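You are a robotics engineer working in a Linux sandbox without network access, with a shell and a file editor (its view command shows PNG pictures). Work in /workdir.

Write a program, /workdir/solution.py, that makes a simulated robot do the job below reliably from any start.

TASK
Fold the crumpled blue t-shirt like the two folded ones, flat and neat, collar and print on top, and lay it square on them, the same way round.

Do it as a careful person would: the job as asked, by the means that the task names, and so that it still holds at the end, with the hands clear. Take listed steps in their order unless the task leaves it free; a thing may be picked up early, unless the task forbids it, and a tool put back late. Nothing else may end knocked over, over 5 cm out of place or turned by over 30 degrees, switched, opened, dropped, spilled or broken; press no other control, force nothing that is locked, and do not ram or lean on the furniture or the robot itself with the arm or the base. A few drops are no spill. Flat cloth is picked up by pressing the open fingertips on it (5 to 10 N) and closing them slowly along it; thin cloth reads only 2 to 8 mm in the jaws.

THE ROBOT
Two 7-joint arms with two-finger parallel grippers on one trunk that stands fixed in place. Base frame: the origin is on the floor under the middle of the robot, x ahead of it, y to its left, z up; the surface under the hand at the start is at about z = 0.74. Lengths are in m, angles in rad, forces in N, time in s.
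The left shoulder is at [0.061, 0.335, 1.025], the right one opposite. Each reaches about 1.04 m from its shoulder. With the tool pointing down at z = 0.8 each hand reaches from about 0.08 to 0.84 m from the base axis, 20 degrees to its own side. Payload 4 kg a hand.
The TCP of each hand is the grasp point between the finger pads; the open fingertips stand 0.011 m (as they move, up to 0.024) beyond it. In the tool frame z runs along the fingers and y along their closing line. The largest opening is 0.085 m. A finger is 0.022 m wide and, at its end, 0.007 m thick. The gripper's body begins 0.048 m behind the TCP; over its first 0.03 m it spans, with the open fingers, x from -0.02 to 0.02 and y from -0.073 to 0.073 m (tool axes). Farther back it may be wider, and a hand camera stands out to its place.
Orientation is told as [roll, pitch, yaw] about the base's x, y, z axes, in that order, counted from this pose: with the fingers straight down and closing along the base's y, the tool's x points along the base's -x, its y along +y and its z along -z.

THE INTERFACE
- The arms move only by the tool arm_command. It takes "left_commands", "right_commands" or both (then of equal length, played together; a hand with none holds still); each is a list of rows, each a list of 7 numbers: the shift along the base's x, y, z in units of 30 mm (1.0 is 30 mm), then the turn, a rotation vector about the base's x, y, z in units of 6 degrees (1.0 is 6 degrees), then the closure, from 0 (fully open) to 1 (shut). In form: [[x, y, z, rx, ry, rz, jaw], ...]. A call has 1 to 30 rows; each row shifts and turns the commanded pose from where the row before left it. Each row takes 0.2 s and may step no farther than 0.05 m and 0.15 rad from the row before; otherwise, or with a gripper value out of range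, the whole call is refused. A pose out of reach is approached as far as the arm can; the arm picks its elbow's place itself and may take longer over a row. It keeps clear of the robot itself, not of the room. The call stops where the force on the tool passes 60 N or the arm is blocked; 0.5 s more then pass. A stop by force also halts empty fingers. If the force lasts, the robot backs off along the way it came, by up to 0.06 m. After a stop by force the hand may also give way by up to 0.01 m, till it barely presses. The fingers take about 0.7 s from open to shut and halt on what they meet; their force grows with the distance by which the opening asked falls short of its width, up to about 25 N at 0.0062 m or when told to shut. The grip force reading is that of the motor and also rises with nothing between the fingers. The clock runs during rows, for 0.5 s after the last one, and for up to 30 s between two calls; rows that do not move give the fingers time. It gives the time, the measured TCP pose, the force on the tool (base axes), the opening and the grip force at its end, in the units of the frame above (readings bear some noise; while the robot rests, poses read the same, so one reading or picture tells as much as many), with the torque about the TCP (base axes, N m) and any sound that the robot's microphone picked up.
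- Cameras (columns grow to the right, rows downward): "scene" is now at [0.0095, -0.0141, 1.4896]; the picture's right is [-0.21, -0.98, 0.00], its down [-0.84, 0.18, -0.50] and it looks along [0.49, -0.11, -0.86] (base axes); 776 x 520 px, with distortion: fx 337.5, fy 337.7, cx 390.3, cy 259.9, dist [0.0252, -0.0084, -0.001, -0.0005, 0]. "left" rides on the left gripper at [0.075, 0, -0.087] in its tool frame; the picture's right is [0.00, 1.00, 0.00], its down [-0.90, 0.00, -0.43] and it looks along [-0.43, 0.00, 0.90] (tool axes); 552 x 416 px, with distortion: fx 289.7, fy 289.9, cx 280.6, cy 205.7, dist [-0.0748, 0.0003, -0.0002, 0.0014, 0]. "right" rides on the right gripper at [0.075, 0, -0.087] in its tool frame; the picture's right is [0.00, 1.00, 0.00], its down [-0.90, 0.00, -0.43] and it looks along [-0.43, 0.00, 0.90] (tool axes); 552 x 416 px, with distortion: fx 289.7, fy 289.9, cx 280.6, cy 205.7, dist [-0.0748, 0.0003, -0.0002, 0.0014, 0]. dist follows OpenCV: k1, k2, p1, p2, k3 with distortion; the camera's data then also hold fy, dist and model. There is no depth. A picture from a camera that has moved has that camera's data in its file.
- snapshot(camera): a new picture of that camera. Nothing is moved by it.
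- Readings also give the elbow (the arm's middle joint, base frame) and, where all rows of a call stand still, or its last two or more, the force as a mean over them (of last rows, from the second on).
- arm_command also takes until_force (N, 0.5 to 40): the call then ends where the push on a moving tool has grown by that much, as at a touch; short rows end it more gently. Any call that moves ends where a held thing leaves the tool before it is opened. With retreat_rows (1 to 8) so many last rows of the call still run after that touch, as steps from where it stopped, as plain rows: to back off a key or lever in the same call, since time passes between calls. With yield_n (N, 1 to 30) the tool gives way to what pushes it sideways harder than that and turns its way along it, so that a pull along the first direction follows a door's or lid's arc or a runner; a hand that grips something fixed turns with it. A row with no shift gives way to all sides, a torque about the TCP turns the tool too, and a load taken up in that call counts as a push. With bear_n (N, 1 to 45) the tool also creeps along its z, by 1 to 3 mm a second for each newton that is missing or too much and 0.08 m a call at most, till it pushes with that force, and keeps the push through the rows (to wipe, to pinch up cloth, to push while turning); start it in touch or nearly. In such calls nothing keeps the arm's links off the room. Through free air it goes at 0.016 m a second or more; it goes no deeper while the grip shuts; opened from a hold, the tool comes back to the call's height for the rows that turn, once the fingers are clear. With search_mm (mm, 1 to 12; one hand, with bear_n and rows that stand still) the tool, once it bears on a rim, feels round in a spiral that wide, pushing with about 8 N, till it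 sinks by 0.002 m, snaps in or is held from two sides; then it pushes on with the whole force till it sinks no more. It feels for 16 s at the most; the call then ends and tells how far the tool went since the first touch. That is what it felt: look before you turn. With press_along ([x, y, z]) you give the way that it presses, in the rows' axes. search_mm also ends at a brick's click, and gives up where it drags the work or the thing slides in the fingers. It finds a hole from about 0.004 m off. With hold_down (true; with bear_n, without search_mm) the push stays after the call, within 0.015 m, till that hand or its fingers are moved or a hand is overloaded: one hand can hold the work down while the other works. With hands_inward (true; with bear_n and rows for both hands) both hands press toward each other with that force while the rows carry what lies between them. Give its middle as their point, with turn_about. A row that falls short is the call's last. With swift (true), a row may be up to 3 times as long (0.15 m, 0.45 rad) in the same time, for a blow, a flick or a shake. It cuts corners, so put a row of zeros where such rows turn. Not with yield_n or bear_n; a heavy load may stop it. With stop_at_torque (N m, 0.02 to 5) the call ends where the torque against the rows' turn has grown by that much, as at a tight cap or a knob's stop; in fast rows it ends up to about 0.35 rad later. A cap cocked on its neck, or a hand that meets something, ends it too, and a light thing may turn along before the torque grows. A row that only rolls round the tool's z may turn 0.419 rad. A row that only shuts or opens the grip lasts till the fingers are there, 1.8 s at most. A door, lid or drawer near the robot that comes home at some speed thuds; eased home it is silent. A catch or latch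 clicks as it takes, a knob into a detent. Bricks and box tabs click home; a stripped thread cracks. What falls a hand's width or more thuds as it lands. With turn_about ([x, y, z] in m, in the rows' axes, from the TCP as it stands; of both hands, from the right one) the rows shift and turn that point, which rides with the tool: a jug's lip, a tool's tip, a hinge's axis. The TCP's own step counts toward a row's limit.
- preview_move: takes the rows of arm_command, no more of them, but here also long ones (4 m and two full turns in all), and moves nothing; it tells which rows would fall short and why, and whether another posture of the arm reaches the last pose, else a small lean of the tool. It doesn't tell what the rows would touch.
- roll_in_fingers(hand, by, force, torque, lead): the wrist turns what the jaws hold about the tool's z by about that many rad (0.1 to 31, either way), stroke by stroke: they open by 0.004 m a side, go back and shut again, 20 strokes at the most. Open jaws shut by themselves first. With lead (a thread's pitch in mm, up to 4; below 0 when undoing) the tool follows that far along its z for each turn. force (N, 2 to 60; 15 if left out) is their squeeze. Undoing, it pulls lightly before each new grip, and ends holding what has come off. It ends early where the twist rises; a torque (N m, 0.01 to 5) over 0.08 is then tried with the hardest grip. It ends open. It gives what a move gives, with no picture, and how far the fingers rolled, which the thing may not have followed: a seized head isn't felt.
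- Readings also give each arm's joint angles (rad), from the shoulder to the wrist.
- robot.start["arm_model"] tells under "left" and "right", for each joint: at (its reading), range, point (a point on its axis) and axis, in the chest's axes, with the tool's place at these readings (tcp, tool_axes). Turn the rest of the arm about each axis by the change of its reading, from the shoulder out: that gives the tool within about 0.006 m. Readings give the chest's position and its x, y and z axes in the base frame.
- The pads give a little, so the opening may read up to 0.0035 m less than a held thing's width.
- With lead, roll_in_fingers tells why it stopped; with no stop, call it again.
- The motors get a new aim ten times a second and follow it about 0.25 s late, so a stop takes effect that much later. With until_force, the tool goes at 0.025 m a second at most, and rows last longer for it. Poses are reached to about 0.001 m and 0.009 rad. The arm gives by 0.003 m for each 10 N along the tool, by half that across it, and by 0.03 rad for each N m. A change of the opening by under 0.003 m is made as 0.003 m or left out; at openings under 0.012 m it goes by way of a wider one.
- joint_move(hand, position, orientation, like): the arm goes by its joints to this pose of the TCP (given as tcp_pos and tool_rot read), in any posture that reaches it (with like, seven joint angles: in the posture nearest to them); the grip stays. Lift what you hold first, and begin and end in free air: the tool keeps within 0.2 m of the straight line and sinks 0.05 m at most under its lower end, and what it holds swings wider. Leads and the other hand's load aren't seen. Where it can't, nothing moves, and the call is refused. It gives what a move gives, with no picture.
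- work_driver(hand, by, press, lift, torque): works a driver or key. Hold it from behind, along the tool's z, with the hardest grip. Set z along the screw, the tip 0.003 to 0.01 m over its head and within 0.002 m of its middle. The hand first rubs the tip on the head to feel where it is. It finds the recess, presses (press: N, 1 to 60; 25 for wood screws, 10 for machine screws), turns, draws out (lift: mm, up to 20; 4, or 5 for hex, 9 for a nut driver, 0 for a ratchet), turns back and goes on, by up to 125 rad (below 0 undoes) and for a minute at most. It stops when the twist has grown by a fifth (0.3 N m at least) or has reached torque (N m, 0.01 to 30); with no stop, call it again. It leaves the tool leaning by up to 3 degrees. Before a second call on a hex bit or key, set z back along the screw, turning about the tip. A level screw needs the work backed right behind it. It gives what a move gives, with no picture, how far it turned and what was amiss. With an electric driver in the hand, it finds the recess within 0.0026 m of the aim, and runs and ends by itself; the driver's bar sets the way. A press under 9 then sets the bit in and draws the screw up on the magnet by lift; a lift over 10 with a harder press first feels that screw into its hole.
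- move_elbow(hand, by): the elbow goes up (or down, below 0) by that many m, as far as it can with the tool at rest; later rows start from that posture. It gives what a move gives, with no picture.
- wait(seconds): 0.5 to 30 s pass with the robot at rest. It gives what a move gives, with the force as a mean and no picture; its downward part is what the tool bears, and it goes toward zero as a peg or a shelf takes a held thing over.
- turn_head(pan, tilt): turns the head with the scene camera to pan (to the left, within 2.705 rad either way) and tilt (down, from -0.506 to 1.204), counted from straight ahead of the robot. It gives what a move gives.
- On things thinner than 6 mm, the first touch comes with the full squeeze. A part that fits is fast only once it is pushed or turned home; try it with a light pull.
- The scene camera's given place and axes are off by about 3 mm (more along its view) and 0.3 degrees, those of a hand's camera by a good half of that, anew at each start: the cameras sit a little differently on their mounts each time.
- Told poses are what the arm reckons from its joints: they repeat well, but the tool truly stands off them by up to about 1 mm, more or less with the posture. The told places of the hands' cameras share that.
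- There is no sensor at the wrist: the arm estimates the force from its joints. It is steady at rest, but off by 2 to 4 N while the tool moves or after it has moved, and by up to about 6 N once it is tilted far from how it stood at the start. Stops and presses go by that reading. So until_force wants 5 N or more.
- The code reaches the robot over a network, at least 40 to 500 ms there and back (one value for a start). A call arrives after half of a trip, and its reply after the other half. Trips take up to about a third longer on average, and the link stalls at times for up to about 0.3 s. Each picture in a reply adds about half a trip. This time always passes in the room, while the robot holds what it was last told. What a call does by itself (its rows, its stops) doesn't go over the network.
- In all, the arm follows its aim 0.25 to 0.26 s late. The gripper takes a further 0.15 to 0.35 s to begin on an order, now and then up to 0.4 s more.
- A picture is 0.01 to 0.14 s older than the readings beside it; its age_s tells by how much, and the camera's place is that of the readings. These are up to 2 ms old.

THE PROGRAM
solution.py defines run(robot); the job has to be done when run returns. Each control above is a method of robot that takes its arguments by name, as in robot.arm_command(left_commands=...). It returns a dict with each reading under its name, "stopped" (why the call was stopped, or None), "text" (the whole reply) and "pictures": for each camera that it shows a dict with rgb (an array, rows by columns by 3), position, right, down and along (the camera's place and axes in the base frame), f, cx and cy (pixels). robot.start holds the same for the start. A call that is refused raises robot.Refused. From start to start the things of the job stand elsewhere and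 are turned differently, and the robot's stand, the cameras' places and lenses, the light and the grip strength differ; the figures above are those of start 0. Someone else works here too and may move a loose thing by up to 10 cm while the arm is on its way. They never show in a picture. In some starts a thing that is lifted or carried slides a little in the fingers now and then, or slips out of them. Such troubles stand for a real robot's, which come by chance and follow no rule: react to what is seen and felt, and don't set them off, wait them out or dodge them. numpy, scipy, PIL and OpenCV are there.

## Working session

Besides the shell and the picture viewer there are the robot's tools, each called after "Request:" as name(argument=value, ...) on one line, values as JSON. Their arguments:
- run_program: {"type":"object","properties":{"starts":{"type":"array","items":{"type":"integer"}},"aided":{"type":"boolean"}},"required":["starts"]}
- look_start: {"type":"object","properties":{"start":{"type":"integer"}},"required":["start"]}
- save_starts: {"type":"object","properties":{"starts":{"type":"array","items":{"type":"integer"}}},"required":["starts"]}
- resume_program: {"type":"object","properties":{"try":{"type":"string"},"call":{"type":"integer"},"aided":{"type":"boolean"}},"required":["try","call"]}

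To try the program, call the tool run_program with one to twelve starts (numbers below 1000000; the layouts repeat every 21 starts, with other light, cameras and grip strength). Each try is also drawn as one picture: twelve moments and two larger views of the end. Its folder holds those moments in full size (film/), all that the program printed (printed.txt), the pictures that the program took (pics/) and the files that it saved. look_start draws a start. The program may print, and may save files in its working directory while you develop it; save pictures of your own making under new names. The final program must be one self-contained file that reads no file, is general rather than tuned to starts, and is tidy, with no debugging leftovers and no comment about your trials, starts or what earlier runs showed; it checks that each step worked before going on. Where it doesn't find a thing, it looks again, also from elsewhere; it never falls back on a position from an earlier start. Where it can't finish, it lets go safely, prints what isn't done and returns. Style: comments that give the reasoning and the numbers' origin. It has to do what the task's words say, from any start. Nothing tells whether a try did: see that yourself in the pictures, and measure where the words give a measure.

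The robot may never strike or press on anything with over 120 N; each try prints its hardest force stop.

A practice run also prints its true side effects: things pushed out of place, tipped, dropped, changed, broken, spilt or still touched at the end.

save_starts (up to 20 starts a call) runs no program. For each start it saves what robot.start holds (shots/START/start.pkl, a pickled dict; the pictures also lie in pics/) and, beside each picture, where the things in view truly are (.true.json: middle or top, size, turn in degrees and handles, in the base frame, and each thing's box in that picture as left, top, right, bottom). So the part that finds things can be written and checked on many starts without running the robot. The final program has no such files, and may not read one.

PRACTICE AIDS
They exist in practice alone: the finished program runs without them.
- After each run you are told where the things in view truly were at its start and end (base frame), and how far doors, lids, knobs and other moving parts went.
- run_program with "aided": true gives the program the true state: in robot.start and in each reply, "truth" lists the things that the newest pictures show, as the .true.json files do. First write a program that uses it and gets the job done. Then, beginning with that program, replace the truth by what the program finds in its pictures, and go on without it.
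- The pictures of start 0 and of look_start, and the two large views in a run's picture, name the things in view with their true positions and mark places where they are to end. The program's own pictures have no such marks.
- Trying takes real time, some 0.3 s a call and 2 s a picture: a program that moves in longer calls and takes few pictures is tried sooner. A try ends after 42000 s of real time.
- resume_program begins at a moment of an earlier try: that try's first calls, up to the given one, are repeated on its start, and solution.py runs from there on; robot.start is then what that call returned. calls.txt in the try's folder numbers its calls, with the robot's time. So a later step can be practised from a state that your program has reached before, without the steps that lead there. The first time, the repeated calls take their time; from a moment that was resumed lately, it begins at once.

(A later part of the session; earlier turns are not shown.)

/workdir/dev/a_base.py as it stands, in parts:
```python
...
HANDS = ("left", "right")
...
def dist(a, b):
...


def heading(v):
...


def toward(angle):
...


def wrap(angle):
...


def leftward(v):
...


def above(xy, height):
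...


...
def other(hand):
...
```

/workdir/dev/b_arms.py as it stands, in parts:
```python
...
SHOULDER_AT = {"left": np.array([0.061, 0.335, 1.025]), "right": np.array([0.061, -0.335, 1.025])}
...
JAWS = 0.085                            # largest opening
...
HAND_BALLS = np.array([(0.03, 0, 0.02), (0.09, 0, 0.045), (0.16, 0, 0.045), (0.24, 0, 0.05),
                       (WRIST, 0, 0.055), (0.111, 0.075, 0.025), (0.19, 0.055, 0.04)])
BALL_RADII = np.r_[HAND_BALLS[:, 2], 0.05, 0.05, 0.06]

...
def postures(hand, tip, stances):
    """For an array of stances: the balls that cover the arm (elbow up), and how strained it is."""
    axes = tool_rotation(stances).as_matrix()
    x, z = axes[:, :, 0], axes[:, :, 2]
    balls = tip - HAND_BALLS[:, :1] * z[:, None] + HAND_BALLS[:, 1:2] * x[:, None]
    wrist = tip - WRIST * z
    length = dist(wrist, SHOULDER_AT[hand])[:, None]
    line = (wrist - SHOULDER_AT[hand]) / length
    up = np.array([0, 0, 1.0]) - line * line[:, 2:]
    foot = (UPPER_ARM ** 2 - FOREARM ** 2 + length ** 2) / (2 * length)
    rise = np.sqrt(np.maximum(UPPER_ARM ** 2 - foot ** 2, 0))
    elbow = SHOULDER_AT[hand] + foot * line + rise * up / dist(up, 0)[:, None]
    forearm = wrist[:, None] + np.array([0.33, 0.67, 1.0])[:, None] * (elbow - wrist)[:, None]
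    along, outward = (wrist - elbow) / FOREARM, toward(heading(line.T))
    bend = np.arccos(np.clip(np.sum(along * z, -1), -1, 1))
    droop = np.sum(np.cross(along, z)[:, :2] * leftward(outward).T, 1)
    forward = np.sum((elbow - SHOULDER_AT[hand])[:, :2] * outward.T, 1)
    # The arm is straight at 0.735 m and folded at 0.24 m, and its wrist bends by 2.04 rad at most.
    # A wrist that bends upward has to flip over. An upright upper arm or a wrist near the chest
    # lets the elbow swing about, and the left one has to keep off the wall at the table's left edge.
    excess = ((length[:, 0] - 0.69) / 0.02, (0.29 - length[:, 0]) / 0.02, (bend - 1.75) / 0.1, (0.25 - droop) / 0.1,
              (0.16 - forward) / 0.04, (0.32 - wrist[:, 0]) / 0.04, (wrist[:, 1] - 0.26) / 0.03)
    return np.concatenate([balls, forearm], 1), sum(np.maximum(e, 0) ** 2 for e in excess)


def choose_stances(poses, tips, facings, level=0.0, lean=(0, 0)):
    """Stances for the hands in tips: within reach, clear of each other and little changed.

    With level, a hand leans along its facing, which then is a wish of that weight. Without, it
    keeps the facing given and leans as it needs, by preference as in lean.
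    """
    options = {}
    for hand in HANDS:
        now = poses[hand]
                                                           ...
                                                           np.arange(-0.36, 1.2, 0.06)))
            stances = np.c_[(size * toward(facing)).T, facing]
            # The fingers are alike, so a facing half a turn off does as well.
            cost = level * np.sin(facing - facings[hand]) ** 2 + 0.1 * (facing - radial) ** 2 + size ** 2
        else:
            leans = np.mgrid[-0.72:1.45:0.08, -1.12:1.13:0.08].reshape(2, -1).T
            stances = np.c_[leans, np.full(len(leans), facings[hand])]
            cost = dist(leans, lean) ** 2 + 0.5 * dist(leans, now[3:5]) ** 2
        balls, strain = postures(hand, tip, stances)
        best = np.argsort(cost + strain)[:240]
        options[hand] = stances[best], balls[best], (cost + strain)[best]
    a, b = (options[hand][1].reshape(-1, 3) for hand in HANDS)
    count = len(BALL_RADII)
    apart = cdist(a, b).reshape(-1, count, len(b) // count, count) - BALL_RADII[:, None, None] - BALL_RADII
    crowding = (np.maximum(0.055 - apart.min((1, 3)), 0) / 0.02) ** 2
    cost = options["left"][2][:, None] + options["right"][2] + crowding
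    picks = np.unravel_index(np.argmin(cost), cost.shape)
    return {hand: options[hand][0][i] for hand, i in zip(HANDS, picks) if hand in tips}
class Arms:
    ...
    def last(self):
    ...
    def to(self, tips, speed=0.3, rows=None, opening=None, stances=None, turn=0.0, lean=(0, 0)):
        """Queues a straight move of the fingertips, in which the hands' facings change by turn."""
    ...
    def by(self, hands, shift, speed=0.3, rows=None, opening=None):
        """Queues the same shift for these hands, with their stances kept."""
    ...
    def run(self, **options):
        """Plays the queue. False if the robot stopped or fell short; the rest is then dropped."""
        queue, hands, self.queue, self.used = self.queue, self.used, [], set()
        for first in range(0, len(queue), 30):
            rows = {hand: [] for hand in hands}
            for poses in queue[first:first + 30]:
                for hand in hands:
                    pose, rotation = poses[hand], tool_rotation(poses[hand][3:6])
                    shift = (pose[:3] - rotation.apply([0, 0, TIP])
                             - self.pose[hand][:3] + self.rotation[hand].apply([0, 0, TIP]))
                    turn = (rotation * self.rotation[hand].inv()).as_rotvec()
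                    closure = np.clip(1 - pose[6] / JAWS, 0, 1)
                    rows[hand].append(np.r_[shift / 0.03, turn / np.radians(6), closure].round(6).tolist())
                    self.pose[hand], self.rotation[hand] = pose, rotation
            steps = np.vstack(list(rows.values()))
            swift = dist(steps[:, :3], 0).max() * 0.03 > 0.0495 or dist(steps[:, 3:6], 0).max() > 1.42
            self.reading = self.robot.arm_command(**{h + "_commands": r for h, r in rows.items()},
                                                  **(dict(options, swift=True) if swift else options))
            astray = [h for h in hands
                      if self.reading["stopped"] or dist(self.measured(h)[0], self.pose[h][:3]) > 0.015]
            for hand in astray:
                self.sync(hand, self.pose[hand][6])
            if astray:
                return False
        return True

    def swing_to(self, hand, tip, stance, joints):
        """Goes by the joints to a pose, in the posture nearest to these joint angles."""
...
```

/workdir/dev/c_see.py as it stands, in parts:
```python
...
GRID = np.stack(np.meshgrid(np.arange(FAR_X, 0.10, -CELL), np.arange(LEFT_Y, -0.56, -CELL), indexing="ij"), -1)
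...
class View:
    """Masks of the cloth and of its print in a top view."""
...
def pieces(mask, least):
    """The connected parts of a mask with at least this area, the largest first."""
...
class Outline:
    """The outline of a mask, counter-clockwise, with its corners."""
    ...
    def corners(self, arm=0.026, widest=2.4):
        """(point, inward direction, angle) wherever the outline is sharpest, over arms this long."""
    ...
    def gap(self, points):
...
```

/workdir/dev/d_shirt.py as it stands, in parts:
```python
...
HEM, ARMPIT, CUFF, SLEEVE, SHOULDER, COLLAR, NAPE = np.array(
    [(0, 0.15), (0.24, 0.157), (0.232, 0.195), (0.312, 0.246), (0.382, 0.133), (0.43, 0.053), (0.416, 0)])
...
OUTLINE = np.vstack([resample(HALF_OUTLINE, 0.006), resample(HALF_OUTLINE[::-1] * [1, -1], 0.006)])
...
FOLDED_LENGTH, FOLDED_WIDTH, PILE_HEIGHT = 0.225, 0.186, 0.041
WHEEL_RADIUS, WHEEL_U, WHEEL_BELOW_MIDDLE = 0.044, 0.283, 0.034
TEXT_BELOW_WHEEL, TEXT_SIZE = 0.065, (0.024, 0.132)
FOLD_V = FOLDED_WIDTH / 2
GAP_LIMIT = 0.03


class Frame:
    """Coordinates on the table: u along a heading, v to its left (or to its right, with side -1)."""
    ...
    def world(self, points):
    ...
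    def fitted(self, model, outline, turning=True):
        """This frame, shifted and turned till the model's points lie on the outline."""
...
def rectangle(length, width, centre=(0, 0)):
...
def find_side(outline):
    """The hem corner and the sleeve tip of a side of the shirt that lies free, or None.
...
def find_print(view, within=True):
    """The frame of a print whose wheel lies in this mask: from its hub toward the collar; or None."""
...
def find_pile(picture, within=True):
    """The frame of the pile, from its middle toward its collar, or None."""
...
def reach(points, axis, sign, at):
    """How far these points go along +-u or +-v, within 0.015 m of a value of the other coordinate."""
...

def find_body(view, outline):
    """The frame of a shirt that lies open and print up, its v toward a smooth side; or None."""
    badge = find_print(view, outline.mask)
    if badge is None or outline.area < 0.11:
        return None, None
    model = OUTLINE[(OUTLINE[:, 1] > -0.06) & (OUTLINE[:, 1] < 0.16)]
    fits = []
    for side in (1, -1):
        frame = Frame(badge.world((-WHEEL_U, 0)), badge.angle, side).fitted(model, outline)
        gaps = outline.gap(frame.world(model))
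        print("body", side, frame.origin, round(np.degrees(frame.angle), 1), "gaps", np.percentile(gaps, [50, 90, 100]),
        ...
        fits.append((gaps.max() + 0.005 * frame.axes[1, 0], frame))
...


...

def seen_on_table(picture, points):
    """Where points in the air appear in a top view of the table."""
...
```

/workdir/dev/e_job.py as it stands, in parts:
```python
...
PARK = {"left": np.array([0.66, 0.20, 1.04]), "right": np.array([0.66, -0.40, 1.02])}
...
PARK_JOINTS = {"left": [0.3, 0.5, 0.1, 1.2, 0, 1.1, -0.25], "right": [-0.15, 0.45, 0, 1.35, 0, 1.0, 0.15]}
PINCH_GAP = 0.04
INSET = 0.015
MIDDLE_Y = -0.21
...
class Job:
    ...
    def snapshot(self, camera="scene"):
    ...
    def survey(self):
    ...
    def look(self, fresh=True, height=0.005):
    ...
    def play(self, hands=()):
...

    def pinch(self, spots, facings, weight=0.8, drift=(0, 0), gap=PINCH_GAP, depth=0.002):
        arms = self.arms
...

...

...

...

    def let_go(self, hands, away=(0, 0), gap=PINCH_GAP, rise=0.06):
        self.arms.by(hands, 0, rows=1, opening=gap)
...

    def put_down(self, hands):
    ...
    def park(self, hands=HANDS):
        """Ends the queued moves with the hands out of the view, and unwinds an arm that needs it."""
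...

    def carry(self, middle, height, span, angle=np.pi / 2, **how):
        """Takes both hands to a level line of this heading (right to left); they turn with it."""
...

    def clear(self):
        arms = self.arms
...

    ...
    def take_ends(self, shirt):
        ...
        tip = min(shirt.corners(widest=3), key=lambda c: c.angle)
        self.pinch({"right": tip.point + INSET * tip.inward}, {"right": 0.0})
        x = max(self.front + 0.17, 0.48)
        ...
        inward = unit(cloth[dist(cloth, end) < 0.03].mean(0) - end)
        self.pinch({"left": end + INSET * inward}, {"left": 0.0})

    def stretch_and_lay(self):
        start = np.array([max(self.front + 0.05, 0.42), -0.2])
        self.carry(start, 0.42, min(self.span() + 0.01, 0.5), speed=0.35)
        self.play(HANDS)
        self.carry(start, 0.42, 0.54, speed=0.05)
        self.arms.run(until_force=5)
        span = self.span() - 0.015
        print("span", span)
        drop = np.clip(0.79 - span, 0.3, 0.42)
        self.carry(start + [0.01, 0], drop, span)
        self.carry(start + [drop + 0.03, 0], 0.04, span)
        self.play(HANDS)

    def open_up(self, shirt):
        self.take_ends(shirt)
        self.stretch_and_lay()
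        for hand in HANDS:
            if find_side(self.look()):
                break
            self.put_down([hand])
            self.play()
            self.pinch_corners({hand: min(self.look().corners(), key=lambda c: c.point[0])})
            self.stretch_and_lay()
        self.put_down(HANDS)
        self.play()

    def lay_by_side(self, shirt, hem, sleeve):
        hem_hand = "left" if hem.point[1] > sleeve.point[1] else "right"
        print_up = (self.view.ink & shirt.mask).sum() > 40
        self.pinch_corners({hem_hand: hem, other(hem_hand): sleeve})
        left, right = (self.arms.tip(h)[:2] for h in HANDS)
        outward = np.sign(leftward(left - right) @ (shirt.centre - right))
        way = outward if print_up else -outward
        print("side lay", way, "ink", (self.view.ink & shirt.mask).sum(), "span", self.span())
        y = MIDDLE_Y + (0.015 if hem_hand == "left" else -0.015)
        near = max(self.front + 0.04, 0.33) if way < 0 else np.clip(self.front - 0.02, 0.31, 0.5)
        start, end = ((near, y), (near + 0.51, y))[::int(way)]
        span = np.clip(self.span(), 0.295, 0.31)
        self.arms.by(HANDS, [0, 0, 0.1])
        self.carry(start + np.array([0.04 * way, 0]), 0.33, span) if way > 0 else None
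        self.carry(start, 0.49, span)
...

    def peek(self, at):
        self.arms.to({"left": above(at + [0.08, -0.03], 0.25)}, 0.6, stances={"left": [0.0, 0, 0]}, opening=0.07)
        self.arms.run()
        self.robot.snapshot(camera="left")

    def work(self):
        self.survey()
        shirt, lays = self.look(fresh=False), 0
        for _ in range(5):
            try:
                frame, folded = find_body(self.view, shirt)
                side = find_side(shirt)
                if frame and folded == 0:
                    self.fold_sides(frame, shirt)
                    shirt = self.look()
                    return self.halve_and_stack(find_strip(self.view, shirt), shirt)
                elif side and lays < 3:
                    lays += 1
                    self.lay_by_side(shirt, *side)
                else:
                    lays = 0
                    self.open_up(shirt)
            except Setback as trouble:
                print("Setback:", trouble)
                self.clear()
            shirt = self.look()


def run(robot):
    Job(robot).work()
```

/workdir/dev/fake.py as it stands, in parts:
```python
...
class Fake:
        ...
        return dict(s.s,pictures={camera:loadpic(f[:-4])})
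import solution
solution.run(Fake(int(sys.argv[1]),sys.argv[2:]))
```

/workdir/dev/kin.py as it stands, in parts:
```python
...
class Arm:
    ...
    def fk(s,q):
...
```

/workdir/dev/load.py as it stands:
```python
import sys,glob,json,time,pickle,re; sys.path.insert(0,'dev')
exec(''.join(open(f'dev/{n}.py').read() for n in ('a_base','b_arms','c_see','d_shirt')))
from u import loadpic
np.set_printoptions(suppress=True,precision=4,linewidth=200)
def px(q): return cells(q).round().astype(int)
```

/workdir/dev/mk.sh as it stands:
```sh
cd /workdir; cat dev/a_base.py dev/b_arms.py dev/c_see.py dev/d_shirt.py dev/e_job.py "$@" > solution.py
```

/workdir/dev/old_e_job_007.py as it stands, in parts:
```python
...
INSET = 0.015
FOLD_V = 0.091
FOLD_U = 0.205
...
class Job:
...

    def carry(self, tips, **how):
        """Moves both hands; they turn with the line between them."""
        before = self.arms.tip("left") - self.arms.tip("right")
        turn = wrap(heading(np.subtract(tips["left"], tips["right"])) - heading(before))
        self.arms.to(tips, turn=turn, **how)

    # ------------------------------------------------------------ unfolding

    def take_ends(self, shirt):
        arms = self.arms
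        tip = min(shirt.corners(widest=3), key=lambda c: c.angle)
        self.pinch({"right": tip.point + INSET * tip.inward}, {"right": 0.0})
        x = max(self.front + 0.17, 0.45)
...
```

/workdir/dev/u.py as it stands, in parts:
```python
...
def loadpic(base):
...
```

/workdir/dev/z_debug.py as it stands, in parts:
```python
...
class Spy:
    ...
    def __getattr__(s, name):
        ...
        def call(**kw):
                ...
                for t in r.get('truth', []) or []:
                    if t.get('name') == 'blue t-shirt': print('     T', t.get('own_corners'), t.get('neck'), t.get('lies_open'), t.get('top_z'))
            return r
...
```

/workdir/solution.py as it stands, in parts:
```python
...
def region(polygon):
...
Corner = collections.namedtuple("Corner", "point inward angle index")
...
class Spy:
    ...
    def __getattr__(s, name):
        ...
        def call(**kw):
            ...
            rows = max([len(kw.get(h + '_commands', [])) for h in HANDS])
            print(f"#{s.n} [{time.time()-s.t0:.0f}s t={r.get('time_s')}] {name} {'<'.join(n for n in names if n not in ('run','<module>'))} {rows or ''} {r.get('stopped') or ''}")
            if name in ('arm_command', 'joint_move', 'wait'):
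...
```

View /workdir/dev/m.jpg

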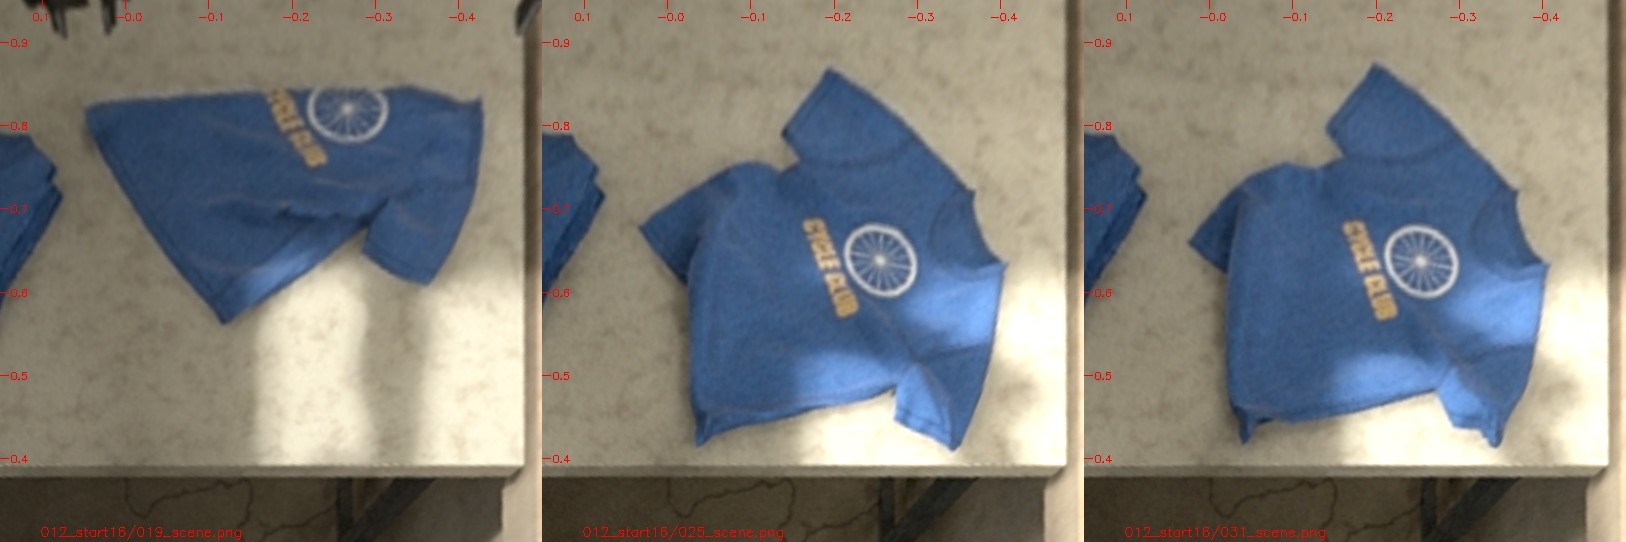

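```bash
cd /workdir; cp dev/e_job.py dev/old_e_job_012.py; cp dev/d_shirt.py dev/old_d_shirt_012.py
python3 - <<'E'
import re
p='dev/b_arms.py'; s=open(p).read()
old=s[s.index('def choose_stances'):s.index('        balls, strain = postures(hand, tip, stances)')]
new='''def choose_stances(poses, tips, facings, level=False, free=False, lean=(0, 0)):
    """Stances for the hands in tips: within reach, clear of each other and little changed.

    A level hand leans only along its facing; any other leans as it needs, by preference as in
    lean. With free, the facing of a level hand is no more than a wish.
    """
    options = {}
    for hand in HANDS:
        now = poses[hand]
        if hand not in tips:
            options[hand] = now[None, 3:6], postures(hand, now[:3], now[None, 3:6])[0], np.zeros(1)
            continue
        tip = np.asarray(tips[hand], float)
        if level:
            radial = heading(tip - SHOULDER_AT[hand])
            choices = radial + np.arange(-1.9, 1.91, 0.06) if free else [facings[hand]]
            # Leaning back by more than 0.42 rad would bring the hand's camera near the table.
            facing, size = (a.ravel() for a in np.meshgrid(choices, np.arange(-0.42, 1.2, 0.06)))
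            stances = np.c_[(size * toward(facing)).T, facing]
            # The fingers are alike, so a facing half a turn off does as well.
            cost = 0.8 * np.sin(facing - facings[hand]) ** 2 + 0.1 * (facing - radial) ** 2 + size ** 2
        else:
            leans = np.mgrid[-0.72:1.45:0.08, -1.12:1.13:0.08].reshape(2, -1).T
            stances = np.c_[leans, np.full(len(leans), facings[hand])]
            cost = dist(leans, lean) ** 2 + 0.5 * dist(leans, now[3:5]) ** 2
'''
s=s.replace(old,new).replace('best = np.argsort(cost + strain)[:240]','best = np.argsort(cost + strain)[:200]')
open(p,'w').write(s)

p='dev/d_shirt.py'; s=open(p).read()
old=s[s.index('def find_body'):s.index('def seen_on_table')]
new='''def find_fold_line(view, outline):
    """For a shirt that lies open, print up and smooth on one side: its frame, with v toward that
    side, and the two ends of the fold there. Else None.

    Each end is placed by the outline nearest to it: the hem's corner, and the neck and shoulder.
    """
    badge = find_print(view, outline.mask)
    if badge is None or outline.area < 0.11:
        return None
    u, v = OUTLINE.T
    fits = []
    for side in (1, -1):
        frame = Frame(badge.world((-WHEEL_U, 0)), badge.angle, side).fitted(OUTLINE[(v > -0.06) & (v < 0.16)], outline)
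        ends, gaps = [], []
        for end, part in zip(FOLD_ENDS, (OUTLINE[(u < 0.15) & (v > 0.03)], OUTLINE[(u > 0.3) & (v > -0.06) & (v < 0.14)])):
            local = frame.fitted(part, outline, turning=False)
            ends.append(local.world((end, FOLD_V)))
            gaps.append(np.percentile(outline.gap(local.world(part)), 90))
        print("body", side, frame.origin, round(np.degrees(frame.angle), 1), "gaps", np.array(gaps), "ends", frame.local(ends).ravel(), "len", round(dist(*ends), 3),  #DEV
              "wheel", frame.local(badge.origin), round(np.degrees(wrap(badge.angle - frame.angle)), 1), "area", round(outline.area, 4))  #DEV
        if max(gaps) < 0.011 and abs(dist(*ends) - np.ptp(FOLD_ENDS)) < 0.025 and max(p[0] for p in ends) < 0.72:
            fits.append((max(gaps) + 0.003 * frame.axes[1, 0], frame, ends))
    return min(fits, key=lambda fit: fit[0])[1:] if fits else None


def find_strip(view, outline):
    """The frame of a shirt with both sides folded under, on its middle line; or None."""
    badge = find_print(view, outline.mask)
    if badge is None or not 0.06 < outline.area < 0.095:
        return None
    frame, stations = Frame(badge.world((-WHEEL_U, 0)), badge.angle), np.arange(0.04, 0.37, 0.04)
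    for _ in range(3):
        cloth = frame.local(outline.points)
        sides = np.array([[reach(cloth, 1, sign, u) for u in stations] for sign in (1, -1)])
        slope, offset = np.polyfit(stations, sides.mean(0), 1)
        frame = Frame(frame.world((cloth[:, 0].max() - COLLAR[0], offset)), frame.angle + np.arctan(slope))
    print("strip", frame.origin, round(np.degrees(frame.angle), 1), sides.ravel(), "hem", round(cloth[:, 0].min(), 3),  #DEV
          "wheel", frame.local(badge.origin), round(np.degrees(wrap(badge.angle - frame.angle)), 1), "area", round(outline.area, 4))  #DEV
    return frame if np.abs(sides).max() < 0.125 and abs(cloth[:, 0].min()) < 0.04 else None


'''
s=s.replace(old,new).replace("GAP_LIMIT = 0.03\n","FOLD_ENDS = (0.013, 0.385)\n").replace("FOLD_V = FOLDED_WIDTH / 2","FOLD_V = 0.09")
open(p,'w').write(s)
E
cat > dev/t12.py <<'E'
exec(open('dev/load.py').read())
for f in sorted(glob.glob(sys.argv[1])):
    if '000_' in f: continue
    p=loadpic(f[:-4]); v=View(p,0.005)
    ps=pieces(v.cloth&(GRID[...,1]<0.1)&(GRID[...,1]>-0.53),0.004)
    if ps and find_print(v,ps[0]) and Outline(ps[0]).area>0.06:
        print(f[5:]); print('   ->',find_fold_line(v,Outline(ps[0])) is not None, find_strip(v,Outline(ps[0])) is not None)
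E
python3 dev/t12.py 'runs/012_start*/pics/0[234]*scene.png' | cut -c1-260
```

```text
012_start10/pics/025_scene.png
body 1 [0.4166 0.0112] -66.5 gaps [0.005  0.0059] ends [0.0149 0.0893 0.3823 0.0845] len 0.367 wheel [0.2736 0.0073] -1.6 area 0.1332
body -1 [0.448  0.0222] -70.6 gaps [0.0024 0.0052] ends [0.015  0.0884 0.3839 0.0918] len 0.369 wheel [0.2724 0.0064] 2.5 area 0.1332
   -> True False
012_start10/pics/041_scene.png
strip [0.5396 0.0088] -92.1 [ 0.0854  0.0946  0.0936  0.0922  0.0879  0.0875  0.0879  0.0854  0.0832 -0.0936 -0.0904 -0.0891 -0.0879 -0.0847 -0.0815 -0.0854 -0.0886 -0.0914] hem -0.023 wheel [0.2827 0.0168] 7.2 area 0.0754
   -> False True
012_start16/pics/025_scene.png
body 1 [0.5567 0.0254] -77.5 gaps [0.0186 0.0119] ends [0.0551 0.0977 0.3823 0.095 ] len 0.327 wheel [0.2859 0.0144] -4.0 area 0.1254
body -1 [0.5663 0.0176] -75.3 gaps [0.0078 0.0133] ends [0.0371 0.0898 0.3783 0.1029] len 0.341 wheel [0.2763 0.004 ] -6.2 area 0.1254
   -> False False
012_start16/pics/031_scene.png
body 1 [0.5594 0.0268] -76.4 gaps [0.0199 0.0092] ends [0.0672 0.0923 0.3827 0.0945] len 0.315 wheel [0.2849 0.0048] -2.9 area 0.125
body -1 [0.5695 0.0132] -75.4 gaps [0.0069 0.014 ] ends [0.0278 0.0902 0.3744 0.1052] len 0.347 wheel [0.2693 0.0065] -3.9 area 0.125
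   -> False False
012_start16/pics/037_scene.png
body 1 [0.5503 0.0348] -75.3 gaps [0.0191 0.0062] ends [0.0748 0.0915 0.384  0.0914] len 0.309 wheel [ 0.2871 -0.0004] -0.4 area 0.1245
body -1 [0.56   0.0181] -73.9 gaps [0.0066 0.0114] ends [0.0262 0.0888 0.3706 0.1093] len 0.345 wheel [0.2684 0.0116] -1.8 area 0.1245
   -> False False
012_start3/pics/025_scene.png
body 1 [0.4572 0.024 ] -74.4 gaps [0.0214 0.0039] ends [0.0424 0.0865 0.3831 0.0888] len 0.341 wheel [ 0.2833 -0.0005] -0.9 area 0.1323
body -1 [0.4623 0.0144] -73.0 gaps [0.0039 0.0032] ends [0.0191 0.09   0.3733 0.1039] len 0.355 wheel [0.2726 0.0095] -2.3 area 0.1323
   -> True False
012_start3/pics/041_scene.png
strip [0.5383 0.0124] -91.8 [ 0.1089  0.1001  0.0953  0.0913  0.0925  0.0913  0.0908  0.0903  0.0916 -0.1035 -0.1022 -0.099  -0.0957 -0.0904 -0.0872 -0.0874 -0.0922 -0.0914] hem -0.008 wheel [0.2951 0.0158] 2.5 area 0.0791
   -> False True
012_start9/pics/025_scene.png
body 1 [0.4266 0.0049] -67.9 gaps [0.0084 0.0075] ends [0.0158 0.0862 0.3733 0.088 ] len 0.358 wheel [0.2707 0.0104] -6.4 area 0.1295
body -1 [0.4634 0.0226] -72.9 gaps [0.002  0.0035] ends [0.0239 0.0896 0.378  0.0979] len 0.354 wheel [0.2749 0.0064] -1.4 area 0.1295
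   -> True False
012_start9/pics/041_scene.png
strip [0.5394 0.0155] -90.7 [ 0.0776  0.086   0.0904  0.0909  0.091   0.0895  0.0861  0.0844  0.0789 -0.0888 -0.0863 -0.0859 -0.0834 -0.0848 -0.0845 -0.0839 -0.0856 -0.0891] hem -0.011 wheel [0.2893 0.0112] 5.4 area 0.0716
   -> False True
```

```bash
cd /workdir; python3 - <<'E'
p='dev/e_job.py'; s=open(p).read()
def swap(a,b,new):
    global s
    i=s.index(a); j=s.index(b,i); s=s[:i]+new+s[j:]

swap('    def pinch(self','    def let_go','''    def pinch(self, spots, facings, free=False, gap=PINCH_GAP):
        arms = self.arms
        stances = choose_stances(arms.last(), {h: above(spots[h], 0) for h in spots}, facings, level=True, free=free)

        def step(height, **how):
            arms.to({h: above(spots[h], height + 0.010 * np.sin(dist(stances[h][:2], 0))) for h in spots},
                    stances=stances, **how)

        step(0.06, speed=0.6, opening=gap)
        for height in (0.011, -0.002, -0.003):
            step(height, rows=1)
        for opening, height in zip(np.linspace(gap, 0.013, 4)[1:], (-0.001, -0.003, -0.001)):
            step(height, rows=1, opening=opening)
        arms.by(spots, 0, rows=1, opening=0.0)
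        self.play(spots)

    def pinch_corners(self, corners):
        self.pinch({h: c.point + INSET * c.inward for h, c in corners.items()},
                   {h: heading(c.inward) for h, c in corners.items()}, free=True)

''')

swap('    def carry(self','    def clear','''    def carry(self, tips, **how):
        """Takes both hands to these points. They turn with the line between them, which stays taut."""
        ends = [np.array([t[h] for h in HANDS]) for t in ({h: self.arms.tip(h) for h in HANDS}, tips)]
        lines = [left - right for left, right in ends]
        turn = wrap(heading(lines[1]) - heading(lines[0]))
        count = int(abs(turn) / 0.45) + 1
        for part in np.arange(1, count + 1) / count:
            middle = (1 - part) * ends[0].mean(0) + part * ends[1].mean(0)
            line = Rotation.from_rotvec([[0, 0, part * turn], [0, 0, (part - 1) * turn]]).apply(lines).T @ [1 - part, part]
            self.arms.to({"left": middle + line / 2, "right": middle - line / 2}, turn=turn / count, **how)

''')

s=s.replace('{"right": tip.point + INSET * tip.inward}, {"right": 0.0})','{"right": tip.point + INSET * tip.inward}, {"right": 0.0}, free=True)')
s=s.replace('{"left": end + INSET * inward}, {"left": 0.0})','{"left": end + INSET * inward}, {"left": 0.0}, free=True)')

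swap('    def stretch_and_lay','    def peek','''    def stretch_and_lay(self):
        def hold(ahead, height, span, **how):
            x = max(self.front + 0.05, 0.42) + ahead
            self.carry({"left": above((x, MIDDLE_Y + span / 2), height), "right": above((x, MIDDLE_Y - span / 2), height)}, **how)

        hold(0, 0.42, min(self.span() + 0.01, 0.5), speed=0.35)
        self.play(HANDS)
        hold(0, 0.42, 0.54, speed=0.05)
        self.arms.run(until_force=5)
        span = self.span() - 0.015
        print("span", span)  #DEV
        drop = np.clip(0.79 - span, 0.3, 0.42)
        hold(0.01, drop, span)
        hold(drop + 0.03, 0.04, span)
        self.play(HANDS)

    def open_up(self, shirt):
        self.take_ends(shirt)
        self.stretch_and_lay()
        for hand in HANDS:
            shirt = self.look()
            if find_side(shirt):
                break
            across = min(shirt.corners(), key=lambda c: c.point[0]).point[1] - MIDDLE_Y
            if abs(across) > 0.07:
                hand = "left" if across > 0 else "right"
            self.put_down([hand])
            self.play()
            self.pinch_corners({hand: min(self.look().corners(), key=lambda c: c.point[0])})
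            self.stretch_and_lay()
        self.put_down(HANDS)
        self.play()

    def lay_by_side(self, shirt, hem, sleeve):
        hem_hand = "left" if hem.point[1] > sleeve.point[1] else "right"
        print_up = (self.view.ink & shirt.mask).sum() > 40
        self.pinch_corners({hem_hand: hem, other(hem_hand): sleeve})
        left, right = (self.arms.tip(h)[:2] for h in HANDS)
        outward = np.sign(leftward(left - right) @ (shirt.centre - right))
        way = outward if print_up else -outward
        print("side lay", way, "ink", (self.view.ink & shirt.mask).sum(), "span", self.span())  #DEV
        to_hem = 1 if hem_hand == "left" else -1

        def hold(x, height, tilt, **how):
            lag = np.sqrt(0.09 ** 2 - tilt ** 2) * (1 - tilt / 0.09)
            y = MIDDLE_Y - 0.09 * to_hem
            width = np.sqrt(0.307 ** 2 - lag ** 2 - tilt ** 2)
            self.carry({other(hem_hand): above((x, y), height),
                        hem_hand: above((x - way * lag, y + to_hem * width), height - tilt)}, **how)

        near = max(self.front + 0.04, 0.31) if way < 0 else np.clip(self.front - 0.02, 0.35, 0.5)
        start, end = (near, min(near + 0.53, 0.98))[::int(way)]
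        self.arms.by(HANDS, [0, 0, 0.1])
        if way > 0:
            hold(start + 0.04, 0.33, 0.03)
        hold(start, 0.5, 0.045)
        hold(start + 0.01 * way, 0.48, 0.045, rows=2)
        hold(end - 0.12 * way, 0.11, 0.03)
        hold(end, 0.015, 0)
        self.play(HANDS)
        self.let_go(HANDS)
        self.park()

    # ------------------------------------------------------------ folding

    def fold_sides(self, frame, ends):
        hands = HANDS if ends[0][1] > ends[1][1] else HANDS[::-1]
        self.pinch(dict(zip(hands, ends)), dict.fromkeys(HANDS, wrap(heading(ends[1] - ends[0]))))
        beside = self.pile.world(rectangle(FOLDED_LENGTH, FOLDED_WIDTH))[:, 1].min() - 0.17
        strip = Frame((max(self.front + 0.03, 0.38), min(-0.07, beside)), 0, frame.side)

        def hold(frame, back, height, pull=0.006, **how):
            self.carry({h: above(frame.world((u, FOLD_V - back)), height)
                        for h, u in zip(hands, np.add(FOLD_ENDS, (-pull, pull)))}, **how)

        self.arms.by(HANDS, [0, 0, 0.05])
        hold(frame, 0.08, 0.3)
        hold(strip, 0.02, 0.37)
        hold(strip, 0.035, 0.35, rows=3)
        self.play(HANDS)
        self.snapshot()  #DEV
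        lean = -0.6 * strip.axes[1]
        hold(strip, 0.225, 0.16, speed=0.25)
        hold(strip, 0.165, 0.155, speed=0.15)
        hold(strip, 0.03, 0.035, speed=0.2, lean=lean)
        hold(strip, 0, 0.014, 0.003, speed=0.15, lean=lean)
        self.play(HANDS)
        self.let_go(HANDS, 0.02 * strip.axes[1], 0.03)
        self.park()

    def halve_and_stack(self, strip, shirt):
        cloth, u = strip.local(shirt.points), COLLAR[0] - FOLDED_LENGTH
        self.pile = pile = find_pile(self.picture, dist(GRID, self.pile.origin) < 0.15) or self.pile
        grips = {h: reach(cloth, 1, sign, u) - sign * 0.011 for h, sign in zip(HANDS, (1, -1))}
        self.pinch({h: strip.world((u, v)) for h, v in grips.items()},
                   dict.fromkeys(HANDS, strip.angle + np.pi / 2), gap=0.045)

        def hold(frame, u, height, **how):
            self.carry({h: above(frame.world((u, v * 1.02)), height) for h, v in grips.items()}, **how)

        hold(strip, u, 0.26, speed=0.2)
        near = -FOLDED_LENGTH / 2
        hold(pile, near + 0.27, 0.28, speed=0.25)
        hold(pile, near + 0.28, PILE_HEIGHT + 0.19, speed=0.15)
        self.play(HANDS)
        self.snapshot()  #DEV
        for u, height, lean, speed in ((0.19, 0.175, 0.3, 0.15), (0.04, 0.045, 0.6, 0.15), (0.004, 0.016, 0.6, 0.1)):
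            hold(pile, near + u, PILE_HEIGHT + height, speed=speed, lean=lean * pile.axes[0])
        self.play(HANDS)
        self.snapshot()  #DEV
        self.let_go(HANDS, -0.02 * pile.axes[0], 0.03, 0.02)
        self.park()
        self.snapshot()
        self.peek(pile.origin)

''')
swap('    def peek','def run(robot)','''    def peek(self, at):
        self.arms.to({"left": above(at + [-0.075, 0], 0.24)}, 0.6, stances={"left": [0.3, 0, 0]}, opening=JAWS)
        self.arms.by(["left"], 0, rows=1)
        self.arms.run()
        self.robot.snapshot(camera="left")

    def work(self):
        self.survey()
        shirt, lays = self.look(fresh=False), 0
        for _ in range(6):
            try:
                strip, line, side = find_strip(self.view, shirt), find_fold_line(self.view, shirt), find_side(shirt)
                if strip:
                    return self.halve_and_stack(strip, shirt)
                elif line:
                    self.fold_sides(*line)
                elif side and lays < 2:
                    lays += 1
                    self.lay_by_side(shirt, *side)
                else:
                    lays = 0
                    self.open_up(shirt)
            except Setback as trouble:
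                print("Setback:", trouble)
                self.clear()
            shirt = self.look()


''')
open(p,'w').write(s)
p='dev/z_debug.py'; s=open(p).read()
s=s.replace("if t.get('name') == 'blue t-shirt': print('     T', t.get('own_corners'), t.get('neck'), t.get('lies_open'), t.get('top_z'))",
"if t.get('name') == 'blue t-shirt': print('     T', t.get('own_corners'), t.get('neck'), t.get('lies_open'), t.get('top_z'), 'box', t.get('corners'))\n                    elif 'folded' in t.get('name', ''): print('     T pile', t.get('centre'), t.get('yaw'))")
open(p,'w').write(s)
E
sh dev/mk.sh dev/z_debug.py
python3 dev/fake.py 10 runs/012_start10/pics/{006,010,017,019,025,025,041,041}_scene.png | grep -v '^ *$' | cut -c1-200
```

```text
q [-0.161  0.454 -0.024  1.342 -0.045  1.     0.159]
#1 [0s t=0.0] joint_move swing_to<survey<work  
     l [0.522 0.152 1.013] face 3.14 z 0.00,0.00 F [0.0, 0.0, 0.0] o 0.0853 0.0 elb [0.27 0.34 1.39]
     r [ 0.66 -0.4   1.02] face -0.00 z 0.34,-0.00 F [0.0, 0.0, 0.0] o 0.0853 0.1 elb [ 0.18 -0.42  1.42]
q [ 0.322  0.471  0.107  1.248  0.036  1.084 -0.247]
#2 [0s t=0.0] joint_move swing_to<survey<work  
     l [0.66 0.2  1.04] face -0.00 z 0.34,-0.00 F [0.0, 0.0, 0.0] o 0.0853 0.0 elb [0.27 0.34 1.39]
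     r [ 0.66 -0.4   1.02] face -0.00 z 0.34,-0.00 F [0.0, 0.0, 0.0] o 0.0853 0.1 elb [ 0.18 -0.42  1.42]
#3 [0s t=0.0] turn_head survey<work  
#4 [0s t=0.0] snapshot snapshot<survey<work  
pile [0.513 0.227] 29.53326664970846 front 0.18999999999999906
#5 [0s t=3.2] arm_command play<pinch<take_ends 11 
     r [ 0.52  -0.038  0.739] face 0.05 z 0.00,-0.00 F [0.0, 0.0, 0.0] o 0.003 0.1 elb [ 0.34 -0.17  1.29]
     WARN right limit 0.87
#6 [0s t=7.4] arm_command play<take_ends<open_up 16 
     r [ 0.48 -0.41  0.9 ] face -0.00 z 0.00,-0.00 F [0.0, 0.0, 0.0] o 0.003 0.1 elb [ 0.23 -0.35  1.41]
#7 [0s t=7.4] snapshot snapshot<look<take_ends<open_up  
#8 [1s t=10.6] arm_command play<pinch<take_ends 11 
     l [ 0.538 -0.051  0.739] face -0.06 z -0.00,0.00 F [0.0, 0.0, 0.0] o 0.003 0.0 elb [0.34 0.11 1.25]
     WARN right limit 0.89
#9 [1s t=13.0] arm_command play<stretch_and_lay<open_up 7 
     l [ 0.42  -0.006  1.16 ] face 0.10 z 0.08,-0.08 F [0.0, 0.0, 0.0] o 0.003 0.0 elb [0.17 0.23 1.42]
     r [ 0.42  -0.414  1.16 ] face 0.41 z 0.28,0.76 F [0.0, 0.0, 0.0] o 0.003 0.1 elb [ 0.12 -0.44  1.43]
     WARN left limit 0.87
     WARN right limit 0.88 elbow x 0.06
#10 [1s t=15.6] arm_command stretch_and_lay<open_up<work 8 
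     l [0.42 0.06 1.16] face 0.10 z 0.08,0.08 F [0.0, 0.0, 0.0] o 0.003 0.0 elb [0.16 0.24 1.42]
     r [ 0.42 -0.48  1.16] face 0.30 z 0.29,0.59 F [0.0, 0.0, 0.0] o 0.003 0.1 elb [ 0.06 -0.5   1.41]
span 0.525
     WARN left limit 0.85
     WARN right elbow x 0.07
#11 [1s t=18.8] arm_command play<stretch_and_lay<open_up 11 
     l [0.75  0.052 0.78 ] face 0.09 z 0.16,-0.08 F [0.0, 0.0, 0.0] o 0.003 0.0 elb [0.42 0.19 1.2 ]
     r [ 0.75  -0.472  0.78 ] face 0.16 z 0.08,0.08 F [0.0, 0.0, 0.0] o 0.003 0.1 elb [ 0.42 -0.47  1.19]
#12 [1s t=18.8] snapshot snapshot<look<open_up<work  
#13 [1s t=20.6] arm_command play<open_up<work 4 
     l [0.75  0.052 0.855] face 0.09 z 0.16,-0.08 F [0.0, 0.0, 0.0] o 0.039999980000000004 0.0 elb [0.41 0.19 1.22]
     r [ 0.75  -0.472  0.855] face 0.16 z 0.08,0.00 F [0.0, 0.0, 0.0] o 0.039999980000000004 0.1 elb [ 0.41 -0.43  1.23]
#14 [1s t=20.6] snapshot snapshot<look<work  
#15 [1s t=23.4] arm_command play<pinch<pinch_corners 9 
     l [ 0.6   -0.067  0.739] face -0.44 z 0.00,-0.00 F [0.0, 0.0, 0.0] o 0.003 0.0 elb [0.37 0.11 1.2 ]
     r [ 0.605 -0.376  0.739] face 0.36 z 0.00,0.00 F [0.0, 0.0, 0.0] o 0.003 0.1 elb [ 0.38 -0.39  1.29]
side lay -1.0 ink 64 span 0.30929900430185353
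#16 [2s t=29.6] arm_command play<lay_by_side<work 26 
     l [ 0.4   -0.006  0.755] face -0.75 z 0.08,-0.08 F [0.0, 0.0, 0.0] o 0.003 0.0 elb [0.26 0.15 1.35]
     r [ 0.31  -0.3    0.755] face 0.06 z -0.08,-0.08 F [0.0, 0.0, 0.0] o 0.003 0.1 elb [ 0.26 -0.29  1.39]
#17 [2s t=32.0] arm_command park<lay_by_side<work 7 
     l [0.66 0.2  1.04] face -0.00 z 0.34,0.00 F [0.0, 0.0, 0.0] o 0.039999980000000004 0.0 elb [0.24 0.27 1.4 ]
     r [ 0.66 -0.4   1.02] face 0.00 z 0.34,0.00 F [0.0, 0.0, 0.0] o 0.039999980000000004 0.1 elb [ 0.24 -0.37  1.4 ]
#18 [2s t=32.0] snapshot snapshot<look<work  
body 1 [0.417 0.011] -66.5 gaps [0.005 0.006] ends [0.015 0.089 0.382 0.084] len 0.367 wheel [0.274 0.007] -1.6 area 0.1332
body -1 [0.448 0.022] -70.6 gaps [0.002 0.005] ends [0.015 0.088 0.384 0.092] len 0.369 wheel [0.272 0.006] 2.5 area 0.1332
#19 [2s t=35.4] arm_command play<pinch<fold_sides 12 
     l [ 0.37  -0.021  0.739] face -1.24 z 0.00,0.00 F [0.0, 0.0, 0.0] o 0.003 0.0 elb [0.28 0.14 1.33]
     r [ 0.489 -0.37   0.739] face -1.24 z -0.00,0.00 F [0.0, 0.0, 0.0] o 0.003 0.1 elb [ 0.34 -0.32  1.34]
#20 [2s t=40.4] arm_command play<fold_sides<work 20 
     l [ 0.387 -0.134  1.09 ] face -0.01 z 0.08,-0.16 F [0.0, 0.0, 0.0] o 0.003 0.0 elb [0.18 0.18 1.4 ]
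     r [ 0.771 -0.134  1.09 ] face 0.04 z 0.46,0.15 F [0.0, 0.0, 0.0] o 0.003 0.1 elb [ 0.32 -0.27  1.35]
#21 [2s t=40.4] snapshot snapshot<fold_sides<work  
#22 [2s t=44.6] arm_command play<fold_sides<work 16 
     l [ 0.39  -0.169  0.754] face 0.03 z 0.16,0.39 F [0.0, 0.0, 0.0] o 0.003 0.0 elb [ 0.2  -0.04  1.17]
     r [ 0.768 -0.169  0.754] face 0.03 z 0.08,0.53 F [0.0, 0.0, 0.0] o 0.003 0.1 elb [ 0.46 -0.38  1.16]
     WARN left limit 0.87
#23 [2s t=47.2] arm_command park<fold_sides<work 8 
     l [0.66 0.2  1.04] face 0.00 z 0.34,0.00 F [0.0, 0.0, 0.0] o 0.029999984999999996 0.0 elb [0.24 0.26 1.4 ]
     r [ 0.66 -0.4   1.02] face -0.00 z 0.34,-0.00 F [0.0, 0.0, 0.0] o 0.029999984999999996 0.1 elb [ 0.24 -0.38  1.4 ]
#24 [2s t=47.2] snapshot snapshot<look<work  
strip [0.54  0.009] -92.1 [ 0.085  0.095  0.094  0.092  0.088  0.088  0.088  0.085  0.083 -0.094 -0.09  -0.089 -0.088 -0.085 -0.081 -0.085 -0.089 -0.091] hem -0.023 wheel [0.283 0.017] 7.2 area 0.0754
#25 [3s t=50.4] arm_command play<pinch<halve_and_stack 11 
     l [ 0.609 -0.199  0.741] face -0.04 z 0.18,-0.01 F [0.0, 0.0, 0.0] o 0.003 0.0 elb [0.33 0.02 1.12]
     r [ 0.459 -0.193  0.741] face -0.04 z 0.18,-0.01 F [0.0, 0.0, 0.0] o 0.003 0.1 elb [ 0.29 -0.23  1.36]
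#26 [3s t=57.4] arm_command play<halve_and_stack<work 30 
     l [0.62  0.378 0.971] face 2.04 z 0.16,0.39 F [0.0, 0.0, 0.0] o 0.003 0.0 elb [0.27 0.19 1.36]
     r [0.696 0.244 0.971] face 1.87 z 0.14,0.77 F [0.0, 0.0, 0.0] o 0.003 0.1 elb [ 0.43 -0.24  1.2 ]
#27 [3s t=57.4] snapshot snapshot<halve_and_stack<work  
#28 [3s t=61.2] arm_command play<halve_and_stack<work 14 
     l [0.38  0.242 0.797] face 2.09 z 0.16,-0.00 F [0.0, 0.0, 0.0] o 0.003 0.0 elb [0.18 0.16 1.39]
     r [0.456 0.108 0.797] face 2.04 z 0.16,0.39 F [0.0, 0.0, 0.0] o 0.003 0.1 elb [ 0.32 -0.21  1.33]
#29 [3s t=61.2] snapshot snapshot<halve_and_stack<work  
#30 [3s t=64.4] arm_command park<halve_and_stack<work 11 
     l [0.66 0.2  1.04] face -0.00 z 0.34,0.00 F [0.0, 0.0, 0.0] o 0.029999984999999996 0.0 elb [0.23 0.23 1.39]
     r [ 0.66 -0.4   1.02] face 0.00 z 0.34,0.00 F [0.0, 0.0, 0.0] o 0.029999984999999996 0.1 elb [ 0.24 -0.37  1.4 ]
#31 [3s t=64.4] snapshot snapshot<halve_and_stack<work  
     WARN left j2 0.04 elbow x 0.08
#32 [3s t=66.0] arm_command peek<halve_and_stack<work 3 
     l [0.438 0.227 0.98 ] face -0.00 z 0.30,0.00 F [0.0, 0.0, 0.0] o 0.085 0.0 elb [0.08 0.32 1.45]
#33 [3s t=66.0] snapshot peek<halve_and_stack<work  
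```

```bash
cd /workdir; python3 - <<'E'
p='dev/b_arms.py'; s=open(p).read()
s=s.replace("BALL_RADII = np.r_[HAND_BALLS[:, 2], 0.05, 0.05, 0.06]","BALL_RADII = np.r_[HAND_BALLS[:, 2], 0.05, 0.05, 0.06, 0.065, 0.065]")
s=s.replace("""    along, outward =""","""    upper_arm = elbow[:, None] + np.array([0.25, 0.5])[:, None] * (SHOULDER_AT[hand] - elbow)[:, None]
    along, outward =""").replace("np.concatenate([balls, forearm], 1)","np.concatenate([balls, forearm, upper_arm], 1)")
open(p,'w').write(s)
p='dev/e_job.py'; s=open(p).read()
s=s.replace("lean = -0.6 * strip.axes[1]","lean = -0.3 * strip.axes[1]")
open(p,'w').write(s)
E
cat > dev/fake2.py <<'E'
"""Kinematic check of the folding steps on synthetic geometry."""
src=open('dev/fake.py').read().split('import solution')[0]; exec(src)
import solution as S, json, io, contextlib, types
np.set_printoptions(suppress=True,precision=2,linewidth=200)
FR={0:.19,10:.19,18:.19,12:.246,3:.29,19:.39,4:.39,5:.496}
def seg(p,q,n=6): return p+np.linspace(0,1,n)[:,None]*(q-p)
class F2(Fake):
    def arm_command(s,**kw):
        n=max(len(kw.get(h+'_commands',[])) for h in S.HANDS); clear=9; W=set()
        for i in range(n):
            b=io.StringIO()
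            with contextlib.redirect_stdout(b): r=Fake.arm_command(s,**{k:(v[i:i+1] if k.endswith('commands') else v) for k,v in kw.items()})
            for l in b.getvalue().split('\n'):
                if l.strip(): W.add(re.sub(r' row \d+','',l.strip()[5:]))
            B=[]
            for h in S.HANDS:
                x,Rm,_,pts=s.arm[h].fk(s.arm[h].q); z=Rm[:,2]; tip=x+S.TIP*z
                B.append(np.vstack([tip-S.HAND_BALLS[:,:1]*z+S.HAND_BALLS[:,1:2]*Rm[:,0],pts[5]+np.array([.33,.67,1])[:,None]*(pts[3]-pts[5]),pts[3]+np.array([.25,.5])[:,None]*(pts[1]-pts[3])]))
            clear=min(clear,(S.cdist(*B)-S.BALL_RADII[:,None]-S.BALL_RADII).min())
        fr=sys._getframe(1); names=[]
        while fr: names.append(fr.f_code.co_name); fr=fr.f_back
        if W or clear<0.04 or os.environ.get('A'): print('   ',[n for n in names if n not in('run','play','<module>')][:2],'clear',round(clear,3),sorted(W)[-3:])
        return r
import re
for k in map(int,sys.argv[1:]):
  for side in (-1,1):
    f=F2(k,[f'shots/{k}/pics/000_scene.png']); job=S.Job(f); job.front=FR[k]
    with contextlib.redirect_stdout(io.StringIO()):
        for h in ('right','left'): job.arms.swing_to(h,S.PARK[h],S.PARK_STANCE,S.PARK_JOINTS[h])
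    job.pile=S.find_pile(job.snapshot()); print(k,'side',side,'pile',job.pile.origin,round(np.degrees(job.pile.angle)))
    near=max(job.front+0.04,0.31)
    job.pinch_corners=lambda c: job.pinch({h:x.point for h,x in c.items()},dict.fromkeys(S.HANDS,0.),free=True)
    job.view=types.SimpleNamespace(ink=np.ones(99,bool)); sh=types.SimpleNamespace(mask=np.ones(99,bool),centre=np.array([near+0.35,-0.2]))
    C=lambda p: S.Corner(np.array(p),None,0,0)
    job.lay_by_side(sh,C((near+0.15,-0.21-side*0.14)),C((near+0.17,-0.21+side*0.16)))
    frame=S.Frame((near+0.235,-0.21-side*0.215),side*np.pi/2,side)
    job.fold_sides(frame,frame.world([(u,S.FOLD_V) for u in S.FOLD_ENDS]))
    if side==1:
        beside = job.pile.world(S.rectangle(S.FOLDED_LENGTH, S.FOLDED_WIDTH))[:, 1].min() - 0.17
        strip=S.Frame((max(job.front + 0.03, 0.38), min(-0.07, beside)),0)
        job.halve_and_stack(strip,S.Outline(S.region(strip.world(S.rectangle(0.43,0.18,(0.215,0))))))
E
sh dev/mk.sh; python3 dev/fake2.py 0 10 18 12 3 19 4 5 2>&1 | grep -v 'side lay' | cut -c1-200
```

```text
0 side -1 pile [0.44 0.21] 0
0 side 1 pile [0.44 0.21] 0
    ['fold_sides'] clear 0.051 ['right limit 0.85', 'right limit 0.86', 'right limit 0.87']
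    ['peek', 'halve_and_stack'] clear 0.457 ['left elbow y 0.37 j2 0.02 elbow x 0.03', 'left elbow y 0.37 j2 0.12 elbow x 0.03', 'left j2 0.07']
10 side -1 pile [0.51 0.23] 29
10 side 1 pile [0.51 0.23] 29
    ['fold_sides'] clear 0.057 ['right limit 0.86', 'right limit 0.87']
    ['peek', 'halve_and_stack'] clear 0.485 ['left j2 0.04 elbow x 0.08']
18 side -1 pile [0.4  0.21] 25
18 side 1 pile [0.4  0.21] 25
    ['fold_sides'] clear 0.059 ['right limit 0.86', 'right limit 0.87']
    ['peek', 'halve_and_stack'] clear 0.46 ['left elbow y 0.40 elbow x 0.01', 'left elbow y 0.40 j2 0.10 elbow x 0.02', 'left j2 0.01 elbow x 0.07']
12 side -1 pile [0.49 0.26] 4
12 side 1 pile [0.49 0.26] 4
    ['fold_sides'] clear 0.051 ['right limit 0.85', 'right limit 0.86', 'right limit 0.87']
    ['peek', 'halve_and_stack'] clear 0.503 ['left elbow y 0.34 j2 0.04 elbow x 0.05', 'left j2 0.14']
3 side -1 pile [0.49 0.26] 4
3 side 1 pile [0.49 0.26] 4
    ['fold_sides'] clear 0.051 ['right limit 0.85', 'right limit 0.86', 'right limit 0.87']
    ['peek', 'halve_and_stack'] clear 0.501 ['left elbow y 0.34 j2 0.04 elbow x 0.05', 'left j2 0.14']
19 side -1 pile [0.62 0.2 ] -29
19 side 1 pile [0.62 0.2 ] -29
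    ['fold_sides'] clear 0.079 ['right limit 0.86']
    ['park', 'halve_and_stack'] clear 0.035 []
4 side -1 pile [0.71 0.19] -19
4 side 1 pile [0.71 0.19] -19
    ['fold_sides'] clear 0.079 ['right limit 0.86']
5 side -1 pile [0.68 0.25] 8
5 side 1 pile [0.68 0.25] 8
```

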